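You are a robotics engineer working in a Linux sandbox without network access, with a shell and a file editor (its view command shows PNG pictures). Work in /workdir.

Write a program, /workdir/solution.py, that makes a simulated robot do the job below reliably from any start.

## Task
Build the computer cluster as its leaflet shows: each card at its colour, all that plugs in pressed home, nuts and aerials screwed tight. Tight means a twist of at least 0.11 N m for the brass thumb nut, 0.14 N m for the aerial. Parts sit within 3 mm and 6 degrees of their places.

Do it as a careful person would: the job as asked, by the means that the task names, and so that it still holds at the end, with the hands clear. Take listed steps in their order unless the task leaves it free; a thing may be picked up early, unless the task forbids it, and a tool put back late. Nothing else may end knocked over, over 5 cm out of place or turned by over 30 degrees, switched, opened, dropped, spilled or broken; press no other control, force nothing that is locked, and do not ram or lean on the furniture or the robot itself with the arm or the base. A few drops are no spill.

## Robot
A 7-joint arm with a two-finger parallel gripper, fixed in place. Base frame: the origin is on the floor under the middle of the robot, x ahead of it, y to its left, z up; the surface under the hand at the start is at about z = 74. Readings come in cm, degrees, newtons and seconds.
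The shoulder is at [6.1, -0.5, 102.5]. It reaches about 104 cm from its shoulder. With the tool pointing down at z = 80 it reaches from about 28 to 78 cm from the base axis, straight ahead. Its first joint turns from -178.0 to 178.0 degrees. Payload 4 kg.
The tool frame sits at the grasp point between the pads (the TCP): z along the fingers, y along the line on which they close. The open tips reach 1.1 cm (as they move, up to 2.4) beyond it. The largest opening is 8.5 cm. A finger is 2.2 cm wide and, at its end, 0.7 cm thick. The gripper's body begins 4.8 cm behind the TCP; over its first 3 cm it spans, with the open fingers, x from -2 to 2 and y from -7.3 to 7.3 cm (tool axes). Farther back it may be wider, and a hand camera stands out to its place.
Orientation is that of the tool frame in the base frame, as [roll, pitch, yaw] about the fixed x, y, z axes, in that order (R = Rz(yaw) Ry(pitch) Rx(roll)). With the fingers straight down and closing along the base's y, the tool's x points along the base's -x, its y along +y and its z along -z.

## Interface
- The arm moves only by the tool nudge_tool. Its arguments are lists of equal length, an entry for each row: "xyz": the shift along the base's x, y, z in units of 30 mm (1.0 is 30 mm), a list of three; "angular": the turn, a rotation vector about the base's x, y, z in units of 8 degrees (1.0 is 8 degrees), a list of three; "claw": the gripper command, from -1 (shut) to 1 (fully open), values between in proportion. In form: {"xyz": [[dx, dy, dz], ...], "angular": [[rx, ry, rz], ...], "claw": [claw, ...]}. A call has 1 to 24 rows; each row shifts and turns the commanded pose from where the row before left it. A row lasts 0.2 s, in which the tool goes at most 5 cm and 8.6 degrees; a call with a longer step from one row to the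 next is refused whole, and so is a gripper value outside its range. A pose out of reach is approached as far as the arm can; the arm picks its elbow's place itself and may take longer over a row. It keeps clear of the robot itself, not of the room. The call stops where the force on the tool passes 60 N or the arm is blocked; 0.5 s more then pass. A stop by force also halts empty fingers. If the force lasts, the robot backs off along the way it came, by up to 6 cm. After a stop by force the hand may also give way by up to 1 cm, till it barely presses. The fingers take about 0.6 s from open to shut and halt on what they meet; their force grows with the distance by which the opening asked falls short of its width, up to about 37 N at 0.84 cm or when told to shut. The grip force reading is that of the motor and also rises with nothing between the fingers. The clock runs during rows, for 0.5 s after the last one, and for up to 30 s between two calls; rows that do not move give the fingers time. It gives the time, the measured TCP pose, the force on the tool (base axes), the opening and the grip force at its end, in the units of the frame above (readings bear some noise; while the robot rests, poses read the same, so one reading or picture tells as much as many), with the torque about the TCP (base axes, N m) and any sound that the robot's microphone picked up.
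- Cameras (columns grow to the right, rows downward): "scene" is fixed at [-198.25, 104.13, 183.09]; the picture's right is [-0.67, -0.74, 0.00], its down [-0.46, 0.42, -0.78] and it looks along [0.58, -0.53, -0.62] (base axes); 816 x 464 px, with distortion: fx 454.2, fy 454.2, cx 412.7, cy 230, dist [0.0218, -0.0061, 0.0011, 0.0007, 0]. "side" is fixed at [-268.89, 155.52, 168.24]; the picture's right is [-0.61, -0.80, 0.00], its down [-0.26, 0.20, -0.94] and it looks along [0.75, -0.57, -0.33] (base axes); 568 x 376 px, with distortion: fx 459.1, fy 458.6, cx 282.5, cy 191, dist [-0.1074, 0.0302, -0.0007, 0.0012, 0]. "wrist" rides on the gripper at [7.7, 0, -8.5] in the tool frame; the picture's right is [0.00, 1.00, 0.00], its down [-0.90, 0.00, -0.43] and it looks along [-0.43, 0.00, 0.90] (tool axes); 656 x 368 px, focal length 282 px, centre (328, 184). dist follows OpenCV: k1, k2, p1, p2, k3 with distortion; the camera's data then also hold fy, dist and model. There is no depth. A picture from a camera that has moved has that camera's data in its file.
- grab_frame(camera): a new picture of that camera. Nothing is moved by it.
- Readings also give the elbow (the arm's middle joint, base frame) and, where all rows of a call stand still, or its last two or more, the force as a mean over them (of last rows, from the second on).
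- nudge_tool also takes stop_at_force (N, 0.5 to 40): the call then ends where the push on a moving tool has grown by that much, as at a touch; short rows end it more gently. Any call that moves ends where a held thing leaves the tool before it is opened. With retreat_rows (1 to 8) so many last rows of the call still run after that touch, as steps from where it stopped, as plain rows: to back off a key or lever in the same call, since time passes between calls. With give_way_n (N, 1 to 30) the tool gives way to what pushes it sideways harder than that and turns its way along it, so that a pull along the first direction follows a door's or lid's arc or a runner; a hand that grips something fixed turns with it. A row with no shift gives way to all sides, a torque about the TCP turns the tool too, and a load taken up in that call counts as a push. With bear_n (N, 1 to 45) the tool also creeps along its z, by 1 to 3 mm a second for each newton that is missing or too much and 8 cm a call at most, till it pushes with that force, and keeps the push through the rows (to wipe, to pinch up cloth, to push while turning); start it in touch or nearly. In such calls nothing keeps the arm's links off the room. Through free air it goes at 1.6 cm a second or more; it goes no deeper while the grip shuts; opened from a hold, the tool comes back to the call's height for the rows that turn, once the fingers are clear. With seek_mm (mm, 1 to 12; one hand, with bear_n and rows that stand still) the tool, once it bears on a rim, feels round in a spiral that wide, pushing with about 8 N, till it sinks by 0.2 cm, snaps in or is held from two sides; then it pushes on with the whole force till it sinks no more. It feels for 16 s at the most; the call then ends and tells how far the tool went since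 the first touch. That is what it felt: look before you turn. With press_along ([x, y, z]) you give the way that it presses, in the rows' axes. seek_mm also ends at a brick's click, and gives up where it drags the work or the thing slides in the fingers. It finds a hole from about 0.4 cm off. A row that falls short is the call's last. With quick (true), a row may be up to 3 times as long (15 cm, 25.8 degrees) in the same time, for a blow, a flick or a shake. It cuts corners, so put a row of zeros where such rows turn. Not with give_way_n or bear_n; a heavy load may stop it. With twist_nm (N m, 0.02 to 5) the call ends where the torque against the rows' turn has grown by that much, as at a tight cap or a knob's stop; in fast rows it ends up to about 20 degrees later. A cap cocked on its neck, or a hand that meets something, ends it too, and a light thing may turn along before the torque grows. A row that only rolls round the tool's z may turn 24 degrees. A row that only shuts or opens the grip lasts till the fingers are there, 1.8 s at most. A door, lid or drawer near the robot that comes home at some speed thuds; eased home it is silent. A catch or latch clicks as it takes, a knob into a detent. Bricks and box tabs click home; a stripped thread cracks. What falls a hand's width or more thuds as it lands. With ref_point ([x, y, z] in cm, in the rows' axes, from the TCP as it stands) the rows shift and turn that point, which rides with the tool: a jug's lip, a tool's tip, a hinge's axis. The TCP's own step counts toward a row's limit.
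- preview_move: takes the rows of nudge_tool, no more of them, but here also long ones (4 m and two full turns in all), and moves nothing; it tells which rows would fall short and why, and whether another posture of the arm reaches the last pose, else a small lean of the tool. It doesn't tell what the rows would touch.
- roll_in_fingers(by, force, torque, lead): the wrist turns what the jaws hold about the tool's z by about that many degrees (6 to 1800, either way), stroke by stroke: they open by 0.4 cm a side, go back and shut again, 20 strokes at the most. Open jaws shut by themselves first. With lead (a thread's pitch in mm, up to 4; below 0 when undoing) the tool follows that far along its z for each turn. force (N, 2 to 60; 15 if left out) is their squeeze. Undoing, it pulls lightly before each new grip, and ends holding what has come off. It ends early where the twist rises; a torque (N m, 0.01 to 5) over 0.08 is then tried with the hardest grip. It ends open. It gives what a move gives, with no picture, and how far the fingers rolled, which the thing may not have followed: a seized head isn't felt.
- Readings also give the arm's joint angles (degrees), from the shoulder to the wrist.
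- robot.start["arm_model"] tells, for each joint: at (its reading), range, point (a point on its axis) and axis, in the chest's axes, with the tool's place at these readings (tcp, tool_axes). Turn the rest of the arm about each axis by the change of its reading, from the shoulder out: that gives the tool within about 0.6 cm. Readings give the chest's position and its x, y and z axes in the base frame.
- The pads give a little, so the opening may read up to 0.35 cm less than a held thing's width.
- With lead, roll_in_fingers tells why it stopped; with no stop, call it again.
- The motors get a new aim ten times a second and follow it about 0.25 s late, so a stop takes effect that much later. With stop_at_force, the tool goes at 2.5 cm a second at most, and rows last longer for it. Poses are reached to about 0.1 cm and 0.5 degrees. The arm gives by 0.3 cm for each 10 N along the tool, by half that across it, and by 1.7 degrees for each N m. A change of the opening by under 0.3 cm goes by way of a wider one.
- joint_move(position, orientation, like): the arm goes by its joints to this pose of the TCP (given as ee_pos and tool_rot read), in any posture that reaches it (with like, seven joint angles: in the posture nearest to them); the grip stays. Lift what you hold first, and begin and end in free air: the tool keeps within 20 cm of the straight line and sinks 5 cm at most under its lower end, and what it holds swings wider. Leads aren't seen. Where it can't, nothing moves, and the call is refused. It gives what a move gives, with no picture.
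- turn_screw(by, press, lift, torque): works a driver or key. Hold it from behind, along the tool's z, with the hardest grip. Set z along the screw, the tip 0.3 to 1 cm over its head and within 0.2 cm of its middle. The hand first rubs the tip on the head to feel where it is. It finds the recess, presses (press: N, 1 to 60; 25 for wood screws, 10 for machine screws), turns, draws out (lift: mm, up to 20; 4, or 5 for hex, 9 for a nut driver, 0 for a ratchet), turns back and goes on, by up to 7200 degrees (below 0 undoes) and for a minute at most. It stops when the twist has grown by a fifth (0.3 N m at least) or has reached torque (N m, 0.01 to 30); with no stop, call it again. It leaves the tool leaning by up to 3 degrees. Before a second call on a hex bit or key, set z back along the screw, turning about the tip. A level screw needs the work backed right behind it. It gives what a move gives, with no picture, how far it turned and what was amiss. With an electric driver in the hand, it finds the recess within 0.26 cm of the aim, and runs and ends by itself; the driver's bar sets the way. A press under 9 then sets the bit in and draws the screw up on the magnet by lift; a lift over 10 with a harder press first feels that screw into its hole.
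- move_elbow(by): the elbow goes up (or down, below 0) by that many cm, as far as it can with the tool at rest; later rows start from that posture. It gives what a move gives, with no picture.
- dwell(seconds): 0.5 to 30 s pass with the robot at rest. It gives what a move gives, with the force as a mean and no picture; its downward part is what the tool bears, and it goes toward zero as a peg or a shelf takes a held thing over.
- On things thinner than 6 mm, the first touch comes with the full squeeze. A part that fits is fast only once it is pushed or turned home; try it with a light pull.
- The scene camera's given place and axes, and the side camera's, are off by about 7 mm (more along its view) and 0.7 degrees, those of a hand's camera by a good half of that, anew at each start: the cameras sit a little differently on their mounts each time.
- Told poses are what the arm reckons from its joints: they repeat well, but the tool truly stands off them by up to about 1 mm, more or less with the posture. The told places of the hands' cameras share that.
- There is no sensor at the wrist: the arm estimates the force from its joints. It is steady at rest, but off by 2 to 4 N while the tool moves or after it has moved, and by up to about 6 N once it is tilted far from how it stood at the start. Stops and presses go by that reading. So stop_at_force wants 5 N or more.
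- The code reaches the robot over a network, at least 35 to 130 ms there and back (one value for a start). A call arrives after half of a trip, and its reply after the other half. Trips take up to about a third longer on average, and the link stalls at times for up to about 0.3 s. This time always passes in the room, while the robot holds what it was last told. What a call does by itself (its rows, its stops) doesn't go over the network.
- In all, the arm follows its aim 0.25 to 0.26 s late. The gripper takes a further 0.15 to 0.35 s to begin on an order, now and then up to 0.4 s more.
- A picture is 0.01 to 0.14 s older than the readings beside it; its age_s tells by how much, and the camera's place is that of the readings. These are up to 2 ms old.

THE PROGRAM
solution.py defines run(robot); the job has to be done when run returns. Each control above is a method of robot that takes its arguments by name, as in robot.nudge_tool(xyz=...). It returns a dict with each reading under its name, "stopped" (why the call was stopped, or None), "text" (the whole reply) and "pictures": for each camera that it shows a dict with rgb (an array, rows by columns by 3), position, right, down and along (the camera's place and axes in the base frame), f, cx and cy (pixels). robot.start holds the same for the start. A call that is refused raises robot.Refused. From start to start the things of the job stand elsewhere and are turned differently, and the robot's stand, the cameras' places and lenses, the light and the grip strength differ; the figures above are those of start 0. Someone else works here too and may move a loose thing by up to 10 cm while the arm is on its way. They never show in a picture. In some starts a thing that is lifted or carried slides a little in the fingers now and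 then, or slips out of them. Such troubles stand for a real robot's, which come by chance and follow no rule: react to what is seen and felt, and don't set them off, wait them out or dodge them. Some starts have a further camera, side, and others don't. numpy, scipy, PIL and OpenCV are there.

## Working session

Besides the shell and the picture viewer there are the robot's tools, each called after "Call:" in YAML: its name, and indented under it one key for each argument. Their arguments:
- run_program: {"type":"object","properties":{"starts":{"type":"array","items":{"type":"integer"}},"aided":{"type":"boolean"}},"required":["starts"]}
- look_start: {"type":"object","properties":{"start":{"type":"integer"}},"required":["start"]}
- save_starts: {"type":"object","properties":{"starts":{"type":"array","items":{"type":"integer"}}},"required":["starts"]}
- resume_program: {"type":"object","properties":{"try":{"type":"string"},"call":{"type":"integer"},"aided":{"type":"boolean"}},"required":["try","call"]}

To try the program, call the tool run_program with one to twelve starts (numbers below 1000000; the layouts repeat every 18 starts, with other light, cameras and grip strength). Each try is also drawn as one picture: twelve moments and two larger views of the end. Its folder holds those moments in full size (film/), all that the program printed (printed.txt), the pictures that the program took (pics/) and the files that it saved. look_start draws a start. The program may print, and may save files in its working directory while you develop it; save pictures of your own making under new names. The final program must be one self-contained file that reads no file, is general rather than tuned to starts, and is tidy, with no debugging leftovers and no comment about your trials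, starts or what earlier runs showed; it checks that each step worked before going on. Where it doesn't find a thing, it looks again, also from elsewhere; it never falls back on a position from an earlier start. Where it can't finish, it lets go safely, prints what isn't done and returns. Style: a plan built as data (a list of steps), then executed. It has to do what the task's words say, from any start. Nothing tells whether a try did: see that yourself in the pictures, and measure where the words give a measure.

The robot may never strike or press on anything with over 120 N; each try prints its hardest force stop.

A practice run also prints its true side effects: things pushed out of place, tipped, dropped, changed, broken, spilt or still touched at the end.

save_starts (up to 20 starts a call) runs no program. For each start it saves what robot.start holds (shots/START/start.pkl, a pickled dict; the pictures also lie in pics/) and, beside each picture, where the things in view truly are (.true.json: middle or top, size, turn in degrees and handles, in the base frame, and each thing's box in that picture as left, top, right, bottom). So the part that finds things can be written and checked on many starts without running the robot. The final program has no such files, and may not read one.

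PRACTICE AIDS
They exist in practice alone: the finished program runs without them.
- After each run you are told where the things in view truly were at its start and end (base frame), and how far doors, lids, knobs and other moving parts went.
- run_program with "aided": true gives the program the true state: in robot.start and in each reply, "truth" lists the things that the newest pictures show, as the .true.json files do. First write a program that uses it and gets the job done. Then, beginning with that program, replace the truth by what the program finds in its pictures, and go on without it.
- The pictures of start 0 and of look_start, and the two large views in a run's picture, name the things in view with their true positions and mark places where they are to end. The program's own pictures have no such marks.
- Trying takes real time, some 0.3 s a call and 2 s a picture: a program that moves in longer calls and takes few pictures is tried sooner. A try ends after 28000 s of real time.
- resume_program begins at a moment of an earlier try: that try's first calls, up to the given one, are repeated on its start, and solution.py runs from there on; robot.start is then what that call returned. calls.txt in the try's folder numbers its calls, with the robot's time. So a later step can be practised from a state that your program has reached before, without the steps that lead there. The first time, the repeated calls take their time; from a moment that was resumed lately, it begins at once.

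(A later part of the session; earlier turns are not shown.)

```bash
cd /workdir && cat src/e_arm.py src/f_scene.py src/g_grips.py; cat build.py dev/hooks.py
```

```text
# ---------------------------------------------------------------- moving the arm

WIDEST = 8.5


class Setback(Exception):
    """Something did not work as planned; the step can be tried again."""


def hand_pose(at, bearing, swing=(0, 0, 0)):
    """Fingers down with the camera on the side of the bearing, then swung by a rotation vector."""
    return moved(turn(EZ, bearing) @ turn(EX, 180), np.r_[at, swing])


def lean_of(tool):
    return np.degrees(np.arccos(np.clip(-tool[2, 2], -1, 1)))


def withdrawn(tool, distance):
    """The tool drawn upward within the plane of its pads."""
    return pose(unit(EZ - tool[:3, 1] * tool[2, 1]) * distance) @ tool


class Arm:
    """The robot's arm and gripper, with their latest readings."""

    def __init__(self, robot):
        self.robot = robot
        self.aperture = WIDEST
        self.note(robot.start)
        model = robot.start["arm_model"]
        joints = np.array([model["point"][k] for k in (1, 3, 5)] + [model["tcp"]])
        self.upper_arm, self.forearm, self.hand_length = norm(np.diff(joints, axis=0), axis=1)
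        shoulder = np.r_[model["point"][0][:2], joints[0, 2]]
        self.shoulder = robot.start["chest position"] + shoulder @ robot.start["chest axes"]

    def note(self, reply):
        self.at = pose(reply["ee_pos"], Rotation.from_euler("xyz", reply["tool_rot"], degrees=True).as_matrix())
        self.opening = reply["grip_width"]
        self.reply = reply
        return reply

    def call(self, control, **arguments):
        try:
            return self.note(getattr(self.robot, control)(**arguments))
        except self.robot.Refused as refusal:
            raise Setback(str(refusal)) from refusal

    def to_wrist(self, tool):
        return tool[:3, 3] - self.hand_length * tool[:3, 2] - self.shoulder

    def to_elbow(self, wrist):
        """From the shoulder to the elbow at its highest."""
        along = unit(wrist)
        ahead = (self.upper_arm ** 2 - self.forearm ** 2 + wrist @ wrist) / (2 * norm(wrist))
        return along * ahead + unit(EZ - along * along[2]) * np.sqrt(max(self.upper_arm ** 2 - ahead ** 2, 0))

    def attitude(self, tool):
        """The wrist's roll, and the bearing and swing with which hand_pose gives the tool."""
        swing = unit(np.array([tool[1, 2], -tool[0, 2], 0])) * np.radians(lean_of(tool))
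        outward = bearing_of(self.to_wrist(tool))
        roll = (bearing_of(cv2.Rodrigues(-swing)[0] @ tool[:3, 0]) - outward + 180) % 360 - 180
        return roll, outward + roll, swing

    def spans(self, tool):
        """Whether the arm gets there neither stretched, nor upright, nor bent too far."""
        wrist = self.to_wrist(tool)
        if not 27 < norm(wrist) < self.upper_arm + self.forearm - 1.7:
            return False
        elbow = self.to_elbow(wrist)
        return elbow[:2] @ unit(wrist[:2]) > 7 and unit(wrist - elbow) @ tool[:3, 2] > -0.3

    def reaches(self, tool):
        return self.spans(tool) and abs(self.attitude(tool)[0]) < 160

    def eased(self, tool):
        """The pose, leaned outward or inward as little as the arm needs to get there."""
        across = unit(np.cross(self.to_wrist(tool), EZ))
        leaned = (moved(tool, np.r_[0, 0, 0, across * np.radians(lean * way)])
                  for lean in range(0, 45, 3) for way in (1, -1))
        return next(filter(self.spans, leaned), tool)

    def line(self, start, end, stride):
        """Poses from start to end, turning the way round that the wrist allows."""
        first, last = (np.r_[tool[:3, 3], np.hstack(self.attitude(tool)[1:])] for tool in (start, end))
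        change = last - first
        angle = abs(change[3]) + np.degrees(norm(change[4:]))
        count = int(max(norm(change[:3]) / stride, angle / 8.3)) + 1
        return [hand_pose(p[:3], p[3], p[4:]) for p in np.linspace(first, last, count + 1)]

    def nudge(self, steps=((0,) * 6,), **options):
        steps = np.array(steps, float)
        return self.call("nudge_tool", xyz=(steps[:, :3] / 3).tolist(),
                         angular=(np.degrees(steps[:, 3:]) / 8).tolist(),
                         claw=[float(2 * self.aperture / WIDEST - 1)] * len(steps), **options)

    def glide(self, *targets, stride=4.0, **options):
        """Goes through the targets in straight lines."""
        path = [self.at]
        for target in targets:
            path += self.line(path[-1], target, stride)[1:]
        steps = [step_between(*pair) for pair in itertools.pairwise(path)]
        for first in range(0, len(steps), 24):
            if self.nudge(steps[first:first + 24], **options)["stopped"]:
                raise Setback(self.reply["stopped"])

    def creep(self, *targets):
        """Goes slowly through the targets, stops at a touch, and corrects what is left over."""
        self.glide(*targets, stride=2, stop_at_force=15)
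        for within in (0.1, 0.2):
            distance, angle = apart(self.at, targets[-1])
            if distance > within or angle > 8 * within:
                self.glide(targets[-1], stop_at_force=15)
        if apart(self.at, targets[-1])[0] > 0.4:
            raise Setback("the hand fell short of its pose")

    def set_opening(self, width):
        self.aperture = min(width, WIDEST)
        self.nudge()

    def lift_elbow(self):
        sag = (self.shoulder + self.to_elbow(self.to_wrist(self.at)) - self.reply["elbow"])[2]
        if sag > 1.5:
            self.call("move_elbow", by=float(sag))

    def unwind(self, target):
        """Goes to a pose in free air by the joints, into the plain posture with the elbow up."""
        roll, bearing, _ = self.attitude(target)
        self.call("joint_move", position=target[:3, 3].tolist(),
                  orientation=Rotation.from_matrix(target[:3, :3]).as_euler("xyz", degrees=True).tolist(),
                  like=[float(bearing - roll), 25, 0, 90, 0, 65, float(roll)])

# ---------------------------------------------------------------- keeping track of the things

SEEN = 0.25     # the least resemblance at which a thing counts as seen
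ON_TABLE = (1, 1, 0.02, 0.2, 0.2, 10)
IN_POCKET = (0.1, 0.1, 0.01, 0.3, 2, 1)
IN_FINGERS = (0.03, 0.05, 0.03, 1, 0.5, 1)
ANYHOW = (1, 1, 0.5, 10, 10, 10)


@dataclass(eq=False)
class Thing:
    """A thing on the table, or one that a holder (the arm, the chassis or a rack) carries."""
    kind: Kind
    place: np.ndarray = None    # its pose, in the holder's frame if it has one
    holder: object = None
    missing: bool = True        # it is not at that place, or has not been found yet
    quality: float = 0.0        # its resemblance when it was last seen from nearby

    @property
    def at(self):
        return self.holder.at @ self.place if self.holder else self.place

    @property
    def middle(self):
        return apply(self.at, self.kind.shape.middle)

    def put(self, at, holder=None):
        self.place = inverse(holder.at) @ at if holder else at
        self.holder, self.missing = holder, False


class Scene:
    """What is known of the bench, and the ways to bring that up to date from pictures."""

    def __init__(self, kinds):
        self.lens = Lens()
        self.chassis, self.leaflet = Thing(CHASSIS), Thing(LEAFLET)
        self.racks = [Thing(kind) for kind in RACKS]
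        self.parts = [Thing(kind) for kind in kinds]

    def bodies(self, *without):
        """The shapes and poses of the known things, but for the given ones and what they hold."""
        return [(thing.kind.shape, thing.at) for thing in [self.chassis, self.leaflet, *self.racks, *self.parts]
                if not thing.missing and thing not in without and thing.holder not in without]

    def held_by(self, holder):
        return [part for part in self.parts if part.holder is holder and not part.missing]

    def loaded_shape(self, thing):
        """The shape of a thing with what it holds; a rack not yet found is taken to be filled."""
        loads = [(part.kind, part.place) for part in self.held_by(thing)]
        if thing.missing:
            loads += [(kind, place) for kind, place in thing.kind.pockets if kind not in (POWER, RADIO)]
        solids = [solid.placed(place) for kind, place in loads for solid in kind.shape.solids]
        return Shape(thing.kind.shape.solids + solids) if solids else thing.kind.shape

    def balance_colours(self, views):
        """Takes the colour cast from the mat, the only large thing that is more green than red."""
        colours = np.vstack([view.rgb[::4, ::4].reshape(-1, 3) for view in views]).astype(np.float32)
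        red, green, _ = colours.T
        mat = colours[(green > 1.04 * red) & (green < 1.35 * red) & (green > 70)]
        if len(mat) > 1000:
            self.lens.gain = np.float32(MAT[:3]) / np.median(mat, 0)

    def calibrate(self, views):
        """Fits the camera's place on its mount together with the chassis."""
        self.chassis.put(fit(CHASSIS.shape, self.chassis.at, views, self.bodies(self.chassis),
                             (1, 1, 0.02, 0.1, 0.1, 3), (9, 6, 4, 3, 2, 1.5, 1.5),
                             lens_slack=(0.4, 0.4, 0.6, 0.5, 0.5, 0.5)))

    def sightings(self, thing, views, centre, span):
        """Where on the table round the centre the views show the thing, the best first."""
        others = self.bodies(thing)
        table_map = TableMap(views, others, centre[:2] - span, centre[:2] + span)
        found = search(table_map, thing.kind, self.loaded_shape(thing), others)
        return [(score, at) for score, at in found if norm(at[:2, 3] - centre[:2]) < span]

    def refit(self, thing, views, slack, axes=np.eye(3)):
        """The resemblance and pose of a thing near its known pose, or None if the views hide it."""
        shape, others = self.loaded_shape(thing), self.bodies(thing)
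        fits = [fit(shape, thing.at, views, others, slack, reaches, axes)
                for reaches in ((3, 2, 1.5), (12, 8, 5, 3, 2, 1.5))]
        (score, points), at = max(((resemblance(shape, at, views, others), at) for at in fits),
                                  key=lambda entry: entry[0])
        return (score, at) if points > 12 else None

    def follow(self, thing, views):
        """Brings a thing's pose up to date, and tells whether it is still about where it was."""
        slack, axes = (IN_POCKET, thing.at[:3, :3]) if thing.holder else (ON_TABLE, np.eye(3))
        score, at = self.refit(thing, views, slack, axes) or (0, None)
        debug("follow", thing, score, at)
        if score < max(SEEN, 0.55 * thing.quality):
            return False
        thing.put(at, thing.holder)
        return True

    def fill_racks(self, views):
        """Looks in the racks' free pockets for the parts that are missing."""
        for part in self.parts:
            if part.missing:
                last_place, found = part.place, []
                for holder, at in self.free_pockets(part.kind):
                    part.put(at, holder)
                    near = best_views(part.kind.shape, at, views, self.bodies(part))
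                    seen = near and self.refit(part, near, IN_POCKET, at[:3, :3])
                    debug("pocket", part, *(seen or (0, None)))
                    if seen and seen[0] > SEEN:
                        found.append((*seen, holder))
                part.place, part.holder, part.missing = last_place, None, True
                if found:
                    part.put(*max(found, key=lambda entry: entry[0])[1:])

    def free_pockets(self, kind):
        """The racks' empty pockets that take the kind, as (rack, pose) pairs."""
        return [(holder, holder.at @ place) for holder in self.racks if not holder.missing
                for taken, place in holder.kind.pockets
                if np.allclose(taken.shape.high, kind.shape.high)
                and all(norm(part.place[:2, 3] - place[:2, 3]) > 1 for part in self.held_by(holder))]

# ---------------------------------------------------------------- choosing grips

PAD = np.array([(x, 0, -z) for x in np.arange(-1, 1.1, 0.2) for z in np.arange(0.1, 3.7, 0.2)])


@dataclass
class Grip:
    """A way to hold a part: the tool's pose in the part's frame and the width between the pads."""
    tool: np.ndarray
    width: float
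    cost: float = 0.0


@dataclass
class Stance:
    """A grip as used at one place: the part's pose there and how wide the fingers may open."""
    grip: Grip
    at: np.ndarray
    opening: float
    cost: float

    @property
    def tool(self):
        return self.at @ self.grip.tool


def centred(place, grip_tool):
    """A part's pose in the tool's frame, once the shutting pads have squared and centred it."""
    pads = place @ grip_tool @ pose(2 * EZ)
    return pose(-EY * pads[1, 3]) @ aligned(place, pads[:3, 1], EY, pads[:3, 3])


@lru_cache(maxsize=None)
def grips_for(kind):
    """All ways to hold a kind of part, the firmest and most central first."""
    corners = kind.shape.solids[0].corners
    low, high = corners.min(0), corners.max(0)
    inset = min(high[2] - low[2], 2.6) / 2
    heights = {high[2] - inset, (low[2] + high[2]) / 2, low[2] + inset}
    grips = []
    for rank, axis in enumerate(kind.jaws):
        width, half = 2 * high[axis], high[1 - axis]
        offsets = [0] if half < 1.5 else half * np.array([0, -0.35, 0.35, -0.7, 0.7])
        for angle in [-7, 7, *range(-180, 180, 15)]:
            heading = turn(EY, angle) @ turn(EX, 180)
            for offset, height, beyond in itertools.product(offsets, heights, (1.2, 0.85, 0.6, 0.3, 0)):
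                tips = pose((offset, 0, height)) @ heading @ pose(EZ * beyond)
                x, _, z = apply(tips, PAD).T
                touching = (abs(x) < half) & (z > low[2]) & (z < high[2])
                area = touching.sum() * 0.04
                if area > 0.9:
                    cost = (rank + 1.5 / min(area, 5) + 0.5 * min(abs(x[touching].mean()), 3)
                            + 0.1 * beyond + 0.02 * (high[2] - height))
                    tool = turn(EZ, 90 * (1 - axis)) @ tips @ pose(-EZ * finger_tip(width))
                    grips.append(Grip(tool, width, cost))
                    if kind.symmetry == 1:
                        grips.append(Grip(tool @ turn(EZ, 180), width, cost))
    return sorted(grips, key=lambda grip: grip.cost)


@dataclass
class Site:
    """A pose of a part at which it is to be taken or let go, with the posture wanted there."""
    at: np.ndarray
    easy_lean: float = 35.0     # the lean that costs as much as a grip across the wide side
    roll: float = 0.0           # the wrist's best roll
    headroom: float = 4.0       # how far the tool has to get above it

    def lean_cost(self, lean):
        return min((lean / self.easy_lean) ** 2, 2 + lean / 20) if lean < 62 else np.inf


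class GripPlanner:
    """Finds grips on one part that the arm reaches and that keep the hand off the other things."""

    def __init__(self, arm, kind, others):
        self.arm, self.kind, self.others = arm, kind, others + [(GROUND, pose())]
        self.twins = np.array(kind.twins())

    def room(self, opening, tool):
        hand = hand_shape(round(opening, 1))
        gap = clearance(hand, tool, self.others[:-1])
        for distance in (2.5, 5) if gap > 0 else ():
            gap = clearance(hand, withdrawn(tool, distance), self.others[:-1], gap)
        return gap

    def stance(self, grip, site):
        """The best use of a grip at a site, or None."""
        options = []
        for at in site.at @ self.twins:
            tool = at @ grip.tool
            cost = site.lean_cost(lean_of(tool)) + (tool[2, 1] / 0.2) ** 2
            if (cost < np.inf and abs(tool[2, 1]) < 0.6 and self.arm.reaches(tool)
                    and self.arm.spans(raised(tool, site.headroom))):
                options.append((cost + 0.3 * ((self.arm.attitude(tool)[0] - site.roll) / 150) ** 2, at, tool))
        best, shut = None, hand_shape(round(grip.width, 1))
        for cost, at, tool in sorted(options, key=lambda option: option[0]):
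            if best and cost >= best.cost:
                break
            if clearance(shut, tool, self.others) < 0.08 or clearance(shut, tool, [(self.kind.shape, at)]) < -0.1:
                continue
            for play in (0.9, 0.6, 0.4, 0.25):
                gap = min(play, self.room(grip.width + 2 * play, tool))
                total = cost + 0.25 / max(gap, 1e-3) - 0.25 / 0.9
                if gap > 0.08 and (not best or total < best.cost - 1e-6):
                    best = Stance(grip, at, grip.width + 2 * play, total)
                if gap == play:
                    break
        return best

    def best(self, *sites, limit=np.inf):
        """The cost and the stances of the best grip that serves all the sites, or None."""
        grips = grips_for(self.kind)
        pointing = np.array([grip.tool[:3, 2] for grip in grips])
        floors = np.array([grip.cost for grip in grips])
        for site in sites:
            upward = (pointing @ (site.at @ self.twins)[:, 2, :3].T).min(1)
            floors += [site.lean_cost(lean) for lean in np.degrees(np.arccos(np.clip(-upward, -1, 1)))]
        chosen = None
        for tried, index in enumerate(np.argsort(floors)):
            if floors[index] >= limit or (chosen and tried > 60):
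                break
            stances = list(itertools.takewhile(bool, (self.stance(grips[index], site) for site in sites)))
            cost = grips[index].cost + sum(stance.cost for stance in stances)
            if len(stances) == len(sites) and cost < limit:
                limit, chosen = cost, (cost, *stances)
        return chosen
import sys,glob,re
src='\n'.join(open(f).read() for f in sorted(glob.glob('/workdir/src/*.py')))
if sys.argv[1:2]==['final']:
    src=''.join(l for l in src.splitlines(True) if not l.lstrip().startswith('debug('))
else:
    a=sys.argv[1:]; src+='\nRESUME=%r\n'%((a[0],int(a[1]),int(a[2])) if a else None,)+open('/workdir/dev/hooks.py').read()
    if a: print([l for l in open('/workdir/runs/%s/log.txt'%a[0]) if '=== STEP %s '%a[1] in l])
compile(src,'solution.py','exec'); open('/workdir/solution.py','w').write(src); print(len(src.splitlines()),'lines')
# development hooks: logging, saving views and states
import pickle,time,os
np.set_printoptions(suppress=True,linewidth=200,precision=2)
DEV=dict(truth=[],calls=0,pics=0,t=0,log=open('log.txt','w'),t0=time.time())
TN={'chassis':'cluster chassis','fan':'cluster fan','drive':'storage drive','thumb nut':'brass thumb nut',**{c+' card':c+' computer card' for c in CARDS}}
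class Proxy:
    def __init__(s,r): s._r=r; s.start=r.start; s.Refused=r.Refused
    def __getattr__(s,n):
        f=getattr(s._r,n)
        def g(**kw):
            d=f(**kw); DEV['calls']+=1
            if 'truth' in d: DEV['truth']=d['truth']
            if n=='grab_frame':
                p=dict(d['pictures']['wrist']); p['rgb']=cv2.imencode('.png',p['rgb'])[1]
                with open('views.pkl','ab') as o: pickle.dump(dict(p=p,w=DEV.get('w',8.5),truth=d.get('truth'),call=DEV['calls'],state=state(DEV['b']) if 'b' in DEV else None),o)
                DEV['pics']+=1
            elif 'time_s' in d:
                DEV['t']=d['time_s']; DEV['w']=d['grip_width']
                if (d.get('heard') or d['stopped']) and 'bear_n' not in kw and n!='roll_in_fingers': log('  !',n,d.get('heard'),d['stopped'],d['ee_pos'],d['contact_force'],d['grip_width'])
            return d
        return g
def things(b): s=b.scene; return [s.chassis,s.leaflet,*s.racks,*s.parts]
def state(b):
    T=things(b); H=T+[b.arm]
    return dict(lens=(b.scene.lens.offset,b.scene.lens.gain),arm=b.arm.at,aperture=b.arm.aperture,things=[{**{k:v for k,v in vars(t).items() if k not in('kind','holder')},'holder':None if t.holder is None else H.index(t.holder)} for t in T])
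def restore(b,st):
    T=things(b); H=T+[b.arm]; b.scene.lens.offset,b.scene.lens.gain=st['lens']; b.arm.aperture=st['aperture']
    for t,d in zip(T,st['things']): vars(t).update(d); t.holder=None if d['holder'] is None else H[d['holder']]
def log(*a): print('%4d p%d c%d'%(DEV['t'],DEV['pics']-1,DEV['calls']),*[('%.2f'%x if isinstance(x,float) else x) for x in a],file=DEV['log'],flush=True)
def terr(th,at):
    k=th.kind; m=apply(at,(0,0,5.6) if k is CHASSIS else k.shape.middle); L=[t for t in DEV['truth'] if t['name']==TN.get(k.name,k.name)]
    if not L: return ''
    t=min(L,key=lambda t:norm(m-t['centre'])); return 'ERR %s yaw%.0f tilt%.0f/%d'%(m-t['centre'],(bearing_of(at[:3,0])-t['yaw']+90)%180-90,np.degrees(np.arccos(min(1,at[2,2]))),t['tilt'])
def debug(tag,*a):
    if tag=='step':
        DEV['b']=a[1]; pickle.dump(state(a[1]),open('state%d.pkl'%a[0],'wb')); log('=== STEP',a[0],PLAN[a[0]].kind.name if a[0]<len(PLAN) else '','real %d'%(time.time()-DEV['t0']))
    elif tag in('follow','pocket','spot','inspect','held','confirm'):
        th,score,at=a[:3]
        if at is None: return log(tag,th.kind.name,'hidden')
        d=step_between(th.at if th.place is not None else at,at); R=th.holder.at[:3,:3] if th.holder else np.eye(3)
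        log(tag,th.kind.name,float(score),'d',d[:3]@R,np.round(np.degrees(d[3:]@R),1),terr(th,at),*a[3:])
    elif tag=='plan':
        c=a[1]; log(tag,a[0].kind.name,c and 'cost %.2f w%.1f grip %s '%(c[0],c[1].grip.width,apply(c[1].grip.tool,EZ*finger_tip(c[1].grip.width)))+' | '.join('lean%.0f roll%.0f open%.1f c%.2f'%(lean_of(s.tool),DEV['b'].arm.attitude(s.tool)[0],s.opening,s.cost) for s in c[1:]))
    elif tag=='before': log(tag,a[0].kind.name,step_between(a[1],a[0].at)[:3],terr(a[0],a[0].at))
    elif tag in('seek','roll'):
        r=a[2]; log(tag,a[0].kind.name,a[1],(r['stopped'] or '')[:60].replace('stopped in row 1: ',''),r.get('heard'),r.get('the tool went since the first touch',r.get('fingers rolled')),'F',r['contact_force'],'w',r['grip_width'],'j7',r['joint angles'][6],terr(a[0],a[0].at))
    else: log(tag,*[x.kind.name if isinstance(x,Thing) else x for x in a])
_run=run
def run(robot):
    try:
        if not RESUME: return _run(Proxy(robot))
        b=Builder(Proxy(robot),PLAN); restore(b,pickle.load(open('/workdir/runs/%s/state%d.pkl'%RESUME[:2],'rb')))
        for n in range(RESUME[1],RESUME[2]):
            debug('step',n,b)
            if not b.carry_out(b.scene.parts[n],PLAN[n]): print('FAILED',n); break
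        else: debug('step',RESUME[2],b)
    finally: log('end real %d'%(time.time()-DEV['t0']))
```

```bash
cd /workdir && cut -c1-230 runs/013_start8/log.txt | grep -v -E "follow chassis|pocket" | sed -n 1,220p
```

```text
  58 p13 c30 lens [ 0.22 -0.06  0.07  0.   -0.01 -0.01] 0.59
  58 p13 c30 spot leaflet 0.37 d [0. 0. 0.] [0. 0. 0.] 
  58 p13 c30 spot card rack 0.63 d [0. 0. 0.] [0. 0. 0.] 
  58 p13 c30 spot drive rack 0.71 d [0. 0. 0.] [0. 0. 0.] 
  58 p13 c30 spot stick rack 0.67 d [0. 0. 0.] [0. 0. 0.] 
  58 p13 c30 spot aerial rack 0.74 d [0. 0. 0.] [0. 0. 0.] 
  58 p13 c30 spot module rack 0.75 d [0. 0. 0.] [0. 0. 0.] 
  58 p13 c30 spot power module 0.39 d [0. 0. 0.] [0. 0. 0.] ERR [ 0.09 -0.04 -0.02] yaw4 tilt0/0
  58 p13 c30 spot radio module 0.60 d [0. 0. 0.] [0. 0. 0.] ERR [-0.04 -0.02 -0.01] yaw-0 tilt0/0
  58 p13 c30 spot fan 0.60 d [0. 0. 0.] [0. 0. 0.] ERR [-0.03 -0.06  0.01] yaw-0 tilt0/0
  58 p13 c30 spot locking bar 0.80 d [0. 0. 0.] [0. 0. 0.] ERR [-0.01 -0.13 -0.02] yaw0 tilt0/0
  58 p13 c30 spot thumb nut 0.64 d [0. 0. 0.] [0. 0. 0.] 
  58 p13 c30 spot thumb nut 0.54 d [0. 0. 0.] [0. 0. 0.] 
  58 p13 c30 === STEP 0 power module real 94
  94 p15 c34 inspect power module 0.44 d [0. 0. 0.] [0. 0. 0.] ERR [-0.04 -0.01 -0.02] yaw-0 tilt0/0 0.44 0.44
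  94 p15 c34 plan power module cost 1.79 w2.5 grip [0.   0.   1.67] lean0 roll84 open4.3 c0.09 | lean0 roll79 open3.0 c1.00
  99 p16 c36 follow power module 0.62 d [ 0.03  0.01 -0.  ] [0.  0.  0.2] ERR [-0.01 -0.   -0.02] yaw-0 tilt0/0
 107 p16 c39 gripped power module 2.54 2.59
 113 p17 c43 held power module 0.36 d [-0.01  0.04 -0.02] [ 0.5 -0.5  0.2] ERR [ 0.03 -0.06  0.02] yaw0 tilt1/1
 118 p18 c46 held power module 0.29 d [-0.02  0.02 -0.02] [ 0.6 -0.4 -0.4] ERR [-0.04 -0.12  0.03] yaw0 tilt1/1
 120 p18 c47 before power module [-0.08 -0.05  1.23] ERR [-0.05 -0.03  0.05] yaw0 tilt0/1
 125 p18 c48 seek power module [-0.05 -0.05 -0.02] it sank and bears again, or is held from t snap [0.06, 0.0, -0.56] F [-0.4, -0.6, -0.3] w 2.59 j7 67.10 ERR [-0.01 -0.12 -0.  ] yaw0 tilt1/0
 131 p19 c53 confirm power module 0.72 d [-0.   -0.01 -0.02] [0.  0.5 0.1] ERR [ 0.04 -0.09  0.  ] yaw0 tilt0/0
 131 p19 c53 === STEP 1 radio module real 168
 138 p21 c57 inspect radio module 0.62 d [0. 0. 0.] [0. 0. 0.] ERR [-0.01 -0.   -0.02] yaw0 tilt0/0 0.62 0.63
 138 p21 c57 plan radio module cost 1.96 w2.4 grip [0.   0.   1.66] lean0 roll-47 open4.2 c0.03 | lean0 roll-87 open2.9 c1.06
 148 p22 c60 follow radio module 0.21 d [-0.01  0.07 -0.  ] [-0.  -0.  -0.5] ERR [-0.02  0.07 -0.02] yaw-0 tilt0/0
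 152 p24 c64 inspect radio module 0.47 d [0. 0. 0.] [0. 0. 0.] ERR [-0.01  0.1  -0.01] yaw-0 tilt0/0 0.47 0.48
 152 p24 c64 plan radio module cost 1.96 w2.4 grip [0.   0.   1.66] lean0 roll-47 open4.2 c0.03 | lean0 roll-87 open2.9 c1.06
 160 p25 c67 follow radio module 0.28 d [-0.03 -0.04 -0.  ] [-0.  -0.  -0.1] ERR [-0.04  0.05 -0.01] yaw-0 tilt0/0
 168 p25 c70 gripped radio module 2.37 2.42
 174 p26 c74 held radio module 0.72 d [-0.01 -0.05 -0.01] [-0.7  0.2  0.3] ERR [-0.05  0.01 -0.07] yaw1 tilt1/0
 180 p27 c77 held radio module 0.60 d [-0.01 -0.05 -0.02] [-0.7  0.1  0.2] ERR [-0.04  0.03 -0.04] yaw-0 tilt1/0
 182 p27 c78 before radio module [-0.01 -0.06  1.27] ERR [-0.08 -0.   -0.  ] yaw1 tilt0/0
 189 p27 c79 seek radio module [-0.13  0.03 -0.08] it sank and bears again, or is held from t snap [-0.09, 0.1, -0.62] F [0.5, 0.4, 1.3] w 2.42 j7 -76.60 ERR [-0.1  -0.01 -0.05] yaw0 tilt0/0
 195 p28 c84 confirm radio module 0.19 d [-0.01  0.   -0.03] [-0.  -0.7 -0.1] ERR [-0.04  0.   -0.03] yaw-0 tilt1/0
 195 p28 c84 === STEP 2 dust filter real 246
 195 p28 c84 plan dust filter cost 0.56 w0.8 grip [ 0.  -0.   5.4] lean0 roll25 open2.6 c0.02 | lean0 roll-19 open2.6 c0.06
 199 p29 c86 follow drive 0.45 d [ 0.01  0.02 -0.  ] [-0.  -0.6 -0.4] ERR [-0.06  0.    0.05] yaw-0 tilt1/0
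 199 p29 c86 follow dust filter 0.64 d [-0.07  0.01 -0.  ] [0.  0.1 0.7] ERR [-0.    0.    0.05] yaw1 tilt0/0
 204 p29 c89 gripped dust filter 0.80 0.80
 211 p30 c93 held dust filter 0.75 d [-0.01 -0.04 -0.  ] [ 0.2  0.2 -0.2] ERR [ 0.04 -0.03  0.14] yaw0 tilt0/0
 215 p31 c95 held dust filter 0.74 d [-0.    0.04 -0.  ] [-0.   0.   0.7] ERR [ 0.02 -0.05  0.16] yaw-1 tilt0/0
 217 p31 c96 before dust filter [ 0.   -0.07  2.07] ERR [-0.05  0.    0.21] yaw0 tilt0/0
 236 p31 c97 seek dust filter [-0.02  0.08  0.08]  None [0.12, 0.01, 0.0] F [-5.0, 0.6, 5.2] w 0.80 j7 -24.70 ERR [-0.03  0.03  0.12] yaw-0 tilt1/1
 241 p32 c102 confirm dust filter 0.68 d [-0.   -0.   -0.13] [ 0.  -0.1  0.4] ERR [ 0.05 -0.1  -0.09] yaw0 tilt0/0
 241 p32 c102 === STEP 3 fan real 309
 248 p34 c106 inspect fan 0.64 d [0. 0. 0.] [0. 0. 0.] ERR [-0.05 -0.01  0.02] yaw0 tilt0/0 0.64 0.66
 248 p34 c106 plan fan cost 3.27 w2.0 grip [0.   1.03 4.34] lean0 roll-84 open3.8 c0.09 | lean0 roll-15 open2.5 c2.17
 252 p35 c108 follow fan 0.59 d [ 0.02 -0.01 -0.  ] [ 0.   0.  -0.4] ERR [-0.03 -0.03  0.02] yaw-0 tilt0/0
 259 p35 c112 gripped fan 2.00 1.99
 265 p36 c116 held fan 0.44 d [-0.04 -0.   -0.02] [0.1 1.2 0.1] ERR [-0.08 -0.13  0.02] yaw-0 tilt1/0
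 270 p37 c118 held fan 0.54 d [-0.04  0.04 -0.02] [0.2 1.2 0.4] ERR [-0.02 -0.15 -0.02] yaw-0 tilt1/0
 272 p37 c119 before fan [-0.03  0.01  2.02] ERR [-0.03 -0.06 -0.04] yaw0 tilt0/0
 291 p37 c120 seek fan [-0.08  0.1  -0.12]  None [0.01, 0.09, 0.0] F [-3.1, -4.8, 7.1] w 1.99 j7 -22.40 ERR [-0.08  0.04 -0.08] yaw-0 tilt0/0
 296 p38 c125 confirm fan 0.70 d [-0.   -0.01  0.42] [ 0.1 -0.4 -0.3] ERR [-0.02 -0.06  0.43] yaw-0 tilt1/0
 296 p38 c125 === STEP 4 drive real 372
 296 p38 c125 plan drive cost 0.47 w0.8 grip [ 0.   -0.    5.65] lean0 roll21 open2.6 c0.03 | lean0 roll12 open2.6 c0.02
 300 p39 c127 follow drive 0.50 d [-0.02  0.01 -0.  ] [ 0.  -0.2 -0.3] ERR [-0.08 -0.01  0.06] yaw-1 tilt1/0
 300 p39 c127 follow drive 0.60 d [ 0.01  0.02 -0.  ] [0.  0.4 0.1] ERR [-0.02 -0.01  0.05] yaw-0 tilt0/0
 305 p39 c130 gripped drive 0.80 0.80
 310 p40 c134 held drive 0.78 d [0.01 0.02 0.01] [ 0.3 -0.4  0.3] ERR [0.03 0.01 0.13] yaw-0 tilt1/0
 314 p41 c136 held drive 0.76 d [0.   0.02 0.01] [ 0.4 -0.1 -0.1] ERR [ 0.04 -0.05  0.01] yaw-0 tilt1/1
 316 p41 c137 before drive [0.06 0.05 2.67] ERR [-0.07  0.01  0.11] yaw0 tilt0/0
 320 p41 c138 seek drive [-0.04  0.03 -0.01] it sank and bears again, or is held from t snap [-0.02, -0.01, -0.08] F [0.0, -0.1, -0.6] w 0.80 j7 4.90 ERR [-0.07 -0.    0.03] yaw0 tilt0/0
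 324 p42 c143 confirm drive 0.70 d [0.  0.  0.1] [-0.1  0.1  0.2] ERR [-0.04 -0.01  0.14] yaw0 tilt0/0
 324 p42 c143 === STEP 5 drive real 400
 324 p42 c143 plan drive cost 1.21 w0.8 grip [ 0.  -0.   6.2] lean0 roll17 open2.6 c0.00 | lean0 roll8 open1.3 c0.72
 327 p43 c145 follow drive 0.62 d [-0.01 -0.   -0.  ] [0.  0.4 0.8] ERR [-0.07 -0.03  0.06] yaw0 tilt0/0
 333 p43 c148 gripped drive 0.80 0.80
 337 p44 c152 held drive 0.80 d [0.01 0.   0.01] [ 0.6 -0.2 -0. ] ERR [-0.05  0.    0.02] yaw0 tilt0/0
 341 p45 c154 held drive 0.71 d [0.   0.   0.01] [ 0.4 -0.2 -0.3] ERR [ 0.04 -0.07  0.08] yaw1 tilt1/1
 343 p45 c155 before drive [-0.1  -0.05  2.63] ERR [-0.08 -0.05  0.07] yaw0 tilt0/0
 347 p45 c156 seek drive [-0.04 -0.   -0.  ] it sank and bears again, or is held from t snap [-0.01, -0.03, -0.07] F [0.0, 0.4, -1.2] w 0.80 j7 1.20 ERR [-0.03 -0.02  0.04] yaw0 tilt0/0
 351 p46 c161 confirm drive 0.67 d [-0.   -0.01 -0.09] [ 0.1 -0.1 -0.2] ERR [ 0.02 -0.04 -0.05] yaw-0 tilt0/0
 351 p46 c161 === STEP 6 red card real 427
 351 p46 c161 plan red card cost 2.75 w1.6 grip [0.   0.   7.65] lean0 roll-26 open2.1 c1.13 | lean0 roll-9 open2.4 c0.47
 357 p47 c163 follow green card 0.69 d [ 0.04 -0.01 -0.  ] [ 0.   0.4 -0.1] ERR [ 0.02 -0.11 -0.09] yaw0 tilt3/3
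 357 p47 c163 follow blue card 0.65 d [ 0.    0.04 -0.  ] [-0.1  0.3 -0.3] ERR [ 0.05 -0.03  0.13] yaw0 tilt3/3
 357 p47 c163 follow red card 0.62 d [-0.09  0.02  0.  ] [0.  0.8 0.6] ERR [-0.06 -0.05  0.02] yaw1 tilt3/3
 362 p47 c166 gripped red card 1.60 1.65
 367 p48 c170 held red card 0.60 d [ 0.01 -0.02  0.01] [ 0.8 -0.4 -0. ] ERR [ 0.07 -0.06  0.1 ] yaw0 tilt1/2
 371 p49 c172 held red card 0.60 d [ 0.   -0.03  0.  ] [ 0.8 -0.2 -0.1] ERR [ 0.04 -0.07  0.08] yaw0 tilt0/2
 374 p49 c174 before red card [0.06 0.03 4.77] ERR [ 0.09 -0.1   0.12] yaw0 tilt0/2
 387 p49 c175 seek red card [ 0.1   0.11 -0.04] it sank and bears again, or is held from t snap [-0.22, 0.05, -0.62] F [1.0, -0.3, 0.4] w 1.61 j7 -17.60 ERR [ 0.03 -0.03  0.01] yaw-0 tilt2/1
 391 p50 c179 confirm red card 0.74 d [-0.    0.   -0.03] [ 0.  -0.5  0.1] ERR [ 0.   -0.08  0.03] yaw0 tilt1/1
 391 p50 c179 === STEP 7 yellow card real 477
 391 p50 c179 plan yellow card cost 2.66 w1.6 grip [ 0.   -0.    7.35] lean0 roll-32 open2.8 c0.20 | lean0 roll-6 open2.1 c1.74
 395 p51 c181 follow blue card 0.63 d [-0.01 -0.   -0.  ] [ 0.  -0.1  0.2] ERR [ 0.03 -0.02  0.13] yaw0 tilt3/3
 395 p51 c181 follow yellow card 0.54 d [ 0.04  0.11 -0.  ] [-0.2 -0.7 -0.2] ERR [ 0.06 -0.07  0.25] yaw-0 tilt2/3
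 401 p51 c184 gripped yellow card 1.60 1.65
 407 p52 c188 held yellow card 0.27 d [ 0.   -0.04  0.01] [ 0.6 -0.3 -0.7] ERR [ 0.19 -0.1   0.25] yaw0 tilt1/2
 411 p53 c190 held yellow card 0.26 d [ 0.   -0.05  0.  ] [ 0.6 -0.3 -0.8] ERR [ 0.11 -0.07  0.27] yaw1 tilt1/2
 414 p53 c192 before yellow card [ 0.   -0.07  4.78] ERR [ 0.07 -0.14  0.31] yaw-0 tilt0/2
 421 p53 c193 seek yellow card [0.15 0.   0.23] it sank and bears again, or is held from t snap [-0.03, 0.17, -0.57] F [-0.9, 0.9, 0.0] w 1.61 j7 -12.80 ERR [ 0.07 -0.01  0.26] yaw0 tilt1/0
 426 p54 c197 confirm yellow card 0.58 d [-0.    0.   -0.03] [-0.   0.   0.1] ERR [-0.   -0.05  0.04] yaw0 tilt0/0
 426 p54 c197 === STEP 8 green card real 522
 426 p54 c197 plan green card cost 2.47 w1.6 grip [ 0.   -0.    7.35] lean0 roll-24 open3.4 c0.01 | lean0 roll-2 open2.1 c1.74
 430 p55 c199 follow green card 0.71 d [ 0. -0.  0.] [-0.  -0.7 -0.1] ERR [-0.02 -0.07 -0.09] yaw0 tilt2/3
 436 p55 c203 gripped green card 1.60 1.65
 441 p56 c207 held green card 0.48 d [ 0.   -0.01 -0.01] [ 0.5 -0.4 -0.2] ERR [-0.   -0.17 -0.05] yaw0 tilt1/3
 445 p57 c209 held green card 0.50 d [ 0.   -0.02 -0.01] [ 0.5 -0.3 -0.3] ERR [-0.01 -0.23 -0.05] yaw1 tilt1/2
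 447 p57 c210 before green card [ 0.07 -0.01  4.75] ERR [ 0.   -0.21 -0.08] yaw-0 tilt1/2
 456 p57 c211 seek green card [ 0.04 -0.12 -0.11] it sank and bears again, or is held from t snap [-0.13, 0.11, -0.62] F [0.2, -0.1, 0.5] w 1.61 j7 -9.20 ERR [-0.07 -0.07 -0.04] yaw-0 tilt2/0
 460 p58 c215 confirm green card 0.72 d [-0.   -0.   -0.06] [ 0.  -0.2 -0.2] ERR [-0.08 -0.09  0.02] yaw-0 tilt0/0
 460 p58 c215 === STEP 9 blue card real 571
 460 p58 c215 plan blue card cost 2.47 w1.6 grip [ 0.   -0.    7.35] lean0 roll-30 open3.4 c0.01 | lean0 roll2 open2.1 c1.74
 465 p59 c217 follow blue card 0.67 d [ 0.02  0.02 -0.  ] [-0.  -0.1 -0.1] ERR [ 0.06 -0.02  0.13] yaw0 tilt3/3
 470 p59 c220 gripped blue card 1.60 1.65
 476 p60 c224 held blue card 0.44 d [ 0.01 -0.01  0.02] [ 0.7 -0.5 -0.4] ERR [ 0.14 -0.11  0.21] yaw0 tilt1/2
 480 p61 c226 held blue card 0.41 d [ 0.01 -0.05  0.01] [ 0.8 -0.5 -0.6] ERR [ 0.08 -0.02  0.18] yaw1 tilt1/2
 483 p61 c228 before blue card [-0.06 -0.02  4.73] ERR [ 0.08 -0.09  0.22] yaw0 tilt0/2
 491 p61 c229 seek blue card [ 0.08 -0.02  0.11] it sank and bears again, or is held from t snap [-0.04, 0.14, -0.59] F [-1.9, -1.8, 0.7] w 1.61 j7 -4.40 ERR [ 0.07 -0.04  0.2 ] yaw-0 tilt1/0
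 495 p62 c233 confirm blue card 0.74 d [ 0.   -0.01 -0.08] [ 0.2 -0.  -0.3] ERR [-0.02 -0.07 -0.01] yaw-0 tilt0/0
 495 p62 c233 === STEP 10 locking bar real 624
 502 p64 c237 inspect locking bar 0.77 d [0. 0. 0.] [0. 0. 0.] ERR [-0.03 -0.07 -0.02] yaw0 tilt0/0 0.77 0.78
 502 p64 c237 plan locking bar cost 2.13 w1.5 grip [ 0.   -0.    0.09] lean0 roll88 open3.3 c0.10 | lean0 roll86 open3.3 c0.85
 508 p65 c239 follow locking bar 0.83 d [ 0.09 -0.03  0.  ] [-0.1 -0.1 -0. ] ERR [ 0.06 -0.1  -0.01] yaw0 tilt0/0
 517 p65 c243 gripped locking bar 1.49 1.47
 521 p66 c247 held locking bar 0.78 d [ 0.03  0.06 -0.02] [ 0.3 -0.7 -0.1] ERR [ 0.05 -0.01 -0.04] yaw-0 tilt1/0
 523 p67 c249 held locking bar 0.80 d [ 0.01  0.05 -0.02] [ 0.2 -0.6 -0. ] ERR [-0.02 -0.03  0.  ] yaw0 tilt1/0
 526 p67 c250 before locking bar [ 0.   -0.04  2.  ] ERR [ 0.   -0.08 -0.01] yaw0 tilt0/0
 536 p67 c251 seek locking bar [-0.01 -0.21 -0.1 ] it sank and bears again, or is held from t None [-0.04, -0.17, -0.01] F [-0.8, 0.5, -0.2] w 1.47 j7 67.00 ERR [-0.01 -0.15 -0.01] yaw0 tilt1/1
 540 p68 c255 confirm locking bar 0.84 d [ 0.05 -0.02 -0.36] [ 0.  -0.7  0. ] ERR [-0.03 -0.05 -0.3 ] yaw0 tilt1/0
 540 p68 c255 === STEP 11 thumb nut real 687
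 547 p70 c259 inspect thumb nut 0.62 d [0. 0. 0.] [0. 0. 0.]  0.62 0.66
 547 p70 c259 plan thumb nut cost 0.92 w2.2 grip [ 0.   -0.    0.34] lean0 roll18 open3.4 c0.19 | lean0 roll77 open4.0 c0.00
 550 p71 c261 follow thumb nut 0.70 d [-0.04 -0.01 -0.  ] [-0.  -0.   0.4] 
 557 p71 c264 gripped thumb nut 2.19 2.17
 562 p72 c268 held thumb nut 0.58 d [-0.06  0.03 -0.04] [0.3 0.3 0. ] 
 564 p73 c270 held thumb nut 0.58 d [-0.06  0.04 -0.04] [0.4 0.3 0. ] 
 567 p73 c271 before thumb nut [0.01 0.04 1.25] 
 584 p73 c272 seek thumb nut [-0.14 -0.48 -0.19]  None [-0.14, -0.5, -0.11] F [-2.9, 4.1, 5.8] w 2.13 j7 53.70 
 588 p74 c276 held thumb nut 0.54 d [-0.08  0.03 -0.06] [ 0.3  0.4 -0. ] 
 590 p75 c278 held thumb nut 0.48 d [-0.09  0.02 -0.07] [0.2 0.5 0. ] 
 594 p75 c280 before thumb nut [-0.01  0.01  1.26] 
 611 p75 c281 seek thumb nut [-0.21 -0.11 -0.28]  None [-0.13, -0.14, -0.1] F [-2.0, 1.1, 7.0] w 2.06 j7 59.60 
 646 p75 c282 roll thumb nut [-0.05  0.03 -0.15]  None 480.00 F [0.8, 1.4, -1.3] w 3.18 j7 -36.10 
 685 p75 c284 roll thumb nut [-0.01  0.06 -0.41]  None 480.00 F [-0.6, 0.7, -1.1] w 3.25 j7 -35.70 
 723 p75 c286 roll thumb nut [-0.1   0.03 -0.49]  None 480.00 F [-1.1, 0.6, -1.8] w 3.25 j7 -35.80 
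 762 p75 c288 roll thumb nut [ 0.01  0.06 -0.36]  None 480.00 F [-1.3, 1.2, -1.1] w 3.18 j7 -35.90 
 785 p75 c290 roll thumb nut [-0.05  0.03 -0.48] the twist at the wrist rose to the torque asked for None 258.00 F [-1.0, 1.5, -1.4] w 3.36 j7 -123.00 
 789 p76 c294 confirm thumb nut 0.75 d [-0.02 -0.01  0.01] [ 0.  -0.4 -0. ] 
 789 p76 c294 === STEP 12 thumb nut real 1062
 797 p78 c298 inspect thumb nut 0.62 d [0. 0. 0.] [0. 0. 0.]  0.62 0.65
 797 p78 c298 plan thumb nut cost 0.74 w2.2 grip [ 0.   -0.    0.34] lean0 roll5 open4.0 c0.00 | lean0 roll98 open4.0 c0.01
 800 p79 c300 follow thumb nut 0.65 d [ 0.01 -0.04  0.  ] [-0.   0.  -0.5] 
 807 p79 c303 gripped thumb nut 2.19 2.13
 814 p80 c307 held thumb nut 0.55 d [-0.07  0.02 -0.05] [0.2 0.4 0. ] 
 816 p81 c309 held thumb nut 0.50 d [-0.06  0.02 -0.05] [0.2 0.4 0. ] 
 820 p81 c311 before thumb nut [-0.01  0.1   1.35] 
 827 p81 c312 seek thumb nut [-0.16 -0.04 -0.14] it sank and bears again, or is held from t None [-0.13, -0.13, -0.04] F [-3.6, -0.9, 0.0] w 2.13 j7 86.40 
 851 p81 c313 roll thumb nut [ 0.07  0.06 -0.05]  None 480.00 F [-1.3, 1.0, -0.3] w 3.18 j7 -172.10 
 897 p81 c315 roll thumb nut [ 0.04  0.   -0.35]  None 480.00 F [-0.9, 0.4, -0.2] w 3.18 j7 -144.40 
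 930 p81 c318 roll thumb nut [ 0.05 -0.02 -0.33]  None 480.00 F [-0.3, 1.0, -1.3] w 3.25 j7 -171.70 
 975 p81 c320 roll thumb nut [-0.02 -0.06 -0.37]  None 480.00 F [-1.0, 0.1, 0.3] w 3.33 j7 -144.80 
1002 p81 c323 roll thumb nut [-0.02 -0.04 -0.47] the twist at the wrist rose to the torque asked for None 247.00 F [-0.8, 0.7, -1.0] w 3.29 j7 -79.70 
1006 p82 c327 confirm thumb nut 0.27 d [-0.   -0.01  0.04] [0.  0.1 0. ] 
1006 p82 c327 === STEP 13 boot stick real 1386
1006 p82 c327 plan boot stick cost 0.85 w0.8 grip [ 0.   -0.    1.46] lean0 roll-44 open2.0 c0.16 | lean0 roll-7 open2.6 c0.07
1011 p83 c329 follow boot stick 0.60 d [-0.   -0.04 -0.  ] [ 0.  -0.8  0. ] ERR [-0.01 -0.05  0.02] yaw0 tilt1/0
1011 p83 c329 follow boot stick 0.67 d [-0.01 -0.04 -0.  ] [ 0.  -0.4  0. ] ERR [ 0.08 -0.05  0.02] yaw0 tilt1/0
1018 p83 c332 gripped boot stick 0.79 0.80
1024 p84 c336 held boot stick 0.13 d [ 0.01 -0.    0.01] [ 0.  -0.2 -0. ] ERR [-0.04 -0.02  0.03] yaw-0 tilt0/0
1027 p85 c338 held boot stick 0.13 d [-0.01  0.   -0.  ] [ 0. -0. -0.] ERR [-0.07 -0.02 -0.07] yaw-0 tilt0/0
1029 p85 c339 before boot stick [0.01 0.08 1.25] ERR [0.01 0.02 0.  ] yaw-0 tilt0/0
1033 p85 c340 seek boot stick [-0.07  0.1  -0.08] it sank and bears again, or is held from t snap [-0.05, 0.02, -0.52] F [-0.4, 0.4, 0.6] w 0.80 j7 -6.20 ERR [-0.07 -0.05 -0.03] yaw-0 tilt1/0
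1037 p86 c344 confirm boot stick 0.64 d [-0.02  0.   -0.16] [-0.  -0.6  0.2] ERR [-0.03 -0.13 -0.11] yaw-0 tilt1/0
1037 p86 c344 === STEP 14 boot stick real 1428
1037 p86 c344 plan boot stick cost 1.08 w0.8 grip [ 0.   -0.    1.46] lean0 roll-34 open2.0 c0.15 | lean0 roll-3 open2.0 c0.30
1041 p87 c346 follow boot stick 0.68 d [-0.02 -0.03 -0.  ] [ 0.  -0.2  0. ] ERR [-0.01 -0.08  0.03] yaw0 tilt0/0
1041 p87 c346 follow boot stick 0.70 d [-0.03 -0.05 -0.  ] [ 0.  -0.3  0. ] ERR [ 0.   -0.07  0.03] yaw0 tilt0/0
1049 p87 c349 gripped boot stick 0.79 0.80
1054 p88 c353 held boot stick 0.11 d [-0. -0. -0.] [-0.  0. -0.] ERR [-0.1   0.04  0.05] yaw-0 tilt0/0
1057 p89 c355 held boot stick 0.08 d [ 0.01 -0.    0.01] [ 0.  -0.1 -0. ] ERR [-0.08 -0.03  0.03] yaw-0 tilt1/0
1059 p89 c356 before boot stick [-0.02 -0.05  1.25] ERR [-0.02 -0.06 -0.01] yaw-0 tilt0/1
1063 p89 c357 seek boot stick [-0.04  0.03 -0.04] it sank and bears again, or is held from t snap [-0.05, 0.0, -0.52] F [-0.4, 1.1, 0.5] w 0.80 j7 -2.10 ERR [-0.03  0.03  0.  ] yaw-0 tilt1/0
1067 p90 c361 confirm boot stick 0.44 d [ 0.    0.   -0.16] [-0. -0.  0.] ERR [ 0.02 -0.02 -0.13] yaw-0 tilt0/0
1067 p90 c361 === STEP 15 boot stick real 1468
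1067 p90 c361 plan boot stick cost 1.11 w0.8 grip [ 0.   -0.    1.46] lean0 roll-38 open2.0 c0.18 | lean0 roll0 open2.0 c0.30
1071 p91 c363 follow boot stick 0.68 d [-0.    0.01 -0.  ] [-0.   0.6  0.1] ERR [-0.03 -0.04  0.02] yaw0 tilt1/0
1071 p91 c363 follow boot stick 0.67 d [ 0.01 -0.   -0.  ] [-0.  -0.1  0.1] ERR [-0.02 -0.07  0.03] yaw0 tilt0/0
1078 p91 c366 gripped boot stick 0.79 0.80
1084 p92 c370 held boot stick 0.05 d [0. 0. 0.] [ 0. -0. -0.] ERR [-0.01 -0.04  0.12] yaw1 tilt1/1
1088 p93 c373 held boot stick 0.07 d [ 0.01 -0.    0.01] [-0. -0.  0.] ERR [-0.04 -0.05  0.08] yaw-0 tilt1/0
1090 p93 c374 before boot stick [-0.    0.04  1.17] ERR [-0.07 -0.09  0.12] yaw-0 tilt0/0
1095 p93 c375 seek boot stick [-0.01  0.06  0.02] it sank and bears again, or is held from t snap [-0.12, -0.01, -0.55] F [-1.0, 0.2, 0.1] w 0.80 j7 2.30 ERR [-0.07 -0.06  0.07] yaw-0 tilt0/0
1099 p94 c379 confirm boot stick 0.74 d [-0.    0.   -0.17] [-0. -0.  0.] ERR [-0.06 -0.04 -0.14] yaw-0 tilt0/0
1099 p94 c379 === STEP 16 boot stick real 1509
1099 p94 c379 plan boot stick cost 0.97 w0.8 grip [ 0.   -0.    1.46] lean0 roll-41 open2.6 c0.04 | lean0 roll4 open2.0 c0.30
1104 p95 c381 follow boot stick 0.66 d [-0.01  0.04  0.  ] [-0.  -0.1 -0. ] ERR [-0.05 -0.07  0.02] yaw0 tilt1/0
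1111 p95 c384 gripped boot stick 0.79 0.80
1117 p96 c388 held boot stick 0.04 d [ 0. -0.  0.] [-0. -0.  0.] ERR [-0.09 -0.07  0.03] yaw-0 tilt0/0
1120 p97 c391 held boot stick 0.05 d [0.01 0.   0.01] [-0. -0.  0.] ERR [-0.06 -0.01  0.06] yaw-0 tilt0/0
1123 p97 c392 before boot stick [-0.    0.01  1.14] ERR [-0.13 -0.02  0.06] yaw-0 tilt0/0
1133 p97 c393 seek boot stick [-0.08 -0.11  0.01] it sank and bears again, or is held from t snap [-0.2, -0.27, -0.56] F [-1.1, 1.2, 1.0] w 0.80 j7 8.40 ERR [-0.13 -0.08  0.03] yaw0 tilt2/2
1137 p98 c397 confirm boot stick 0.62 d [ 0.02 -0.    0.04] [0.  1.5 0.1] ERR [0.01 0.02 0.09] yaw-0 tilt2/1
1137 p98 c397 === STEP 17 aerial real 1566
1137 p98 c397 plan aerial cost 0.42 w1.2 grip [0.  0.  5.7] lean0 roll-31 open3.0 c0.01 | lean0 roll75 open3.0 c0.01
1141 p99 c399 follow aerial 0.39 d [-0.04 -0.07 -0.  ] [ 0.1  0.1 -0.1] 
1141 p99 c399 follow aerial 0.60 d [-0.03 -0.03 -0.  ] [ 0.  -0.1 -0. ] 
1146 p99 c402 gripped aerial 1.22 1.01
1155 p100 c406 held aerial 0.59 d [-0.02  0.06 -0.02] [ 0.1  0.6 -0. ] 
1160 p101 c408 held aerial 0.62 d [-0.02  0.04 -0.02] [-0.1  0.8 -0. ] 
1162 p101 c409 before aerial [-0.01 -0.05  1.54] 
1181 p101 c410 seek aerial [-0.2   0.04 -0.06]  None [-0.04, 0.04, -0.01] F [1.9, 0.2, 5.5] w 1.01 j7 80.20 
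1215 p101 c411 roll aerial [ 0.1  -0.03 -0.05]  None 480.00 F [-1.4, 1.0, -0.5] w 1.57 j7 -27.90 
1253 p101 c413 roll aerial [ 0.07 -0.07 -0.2 ]  None 480.00 F [-0.5, 1.8, -0.7] w 1.57 j7 -30.30 
1273 p101 c415 roll aerial [ 0.11 -0.05 -0.22] the twist at the wrist rose to the torque asked for None 121.00 F [-0.9, 0.9, -1.0] w 1.57 j7 6.50 
1278 p102 c420 confirm aerial 0.42 d [ 0.    0.   -0.09] [-0.  -0.2  0. ] 
1278 p102 c420 === STEP 18 aerial real 1802
1278 p102 c420 plan aerial cost 0.40 w1.2 grip [0.  0.  5.7] lean0 roll2 open3.0 c0.00 | lean0 roll87 open3.0 c0.00
1283 p103 c422 follow aerial 0.41 d [-0.01  0.02  0.  ] [-0. -0. -0.] 
1289 p103 c425 gripped aerial 1.22 1.01
1295 p104 c429 held aerial 0.62 d [-0.03  0.03 -0.03] [0.5 0.9 0. ] 
1300 p105 c431 held aerial 0.56 d [-0.02 -0.01 -0.02] [0.5 0.7 0. ] 
1304 p105 c432 before aerial [-0.05  0.01  1.6 ] 
1314 p105 c433 seek aerial [-0.12  0.03 -0.01] it sank and bears again, or is held from t None [-0.13, -0.13, 0.0] F [0.4, 1.6, -0.5] w 1.01 j7 59.60 
1349 p105 c434 roll aerial [ 0.04 -0.09 -0.11]  None 480.00 F [-0.9, 0.7, 0.2] w 1.57 j7 -43.30 
1387 p105 c436 roll aerial [ 0.03 -0.09 -0.11]  None 480.00 F [0.1, 0.6, 0.4] w 1.57 j7 -44.30 
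```

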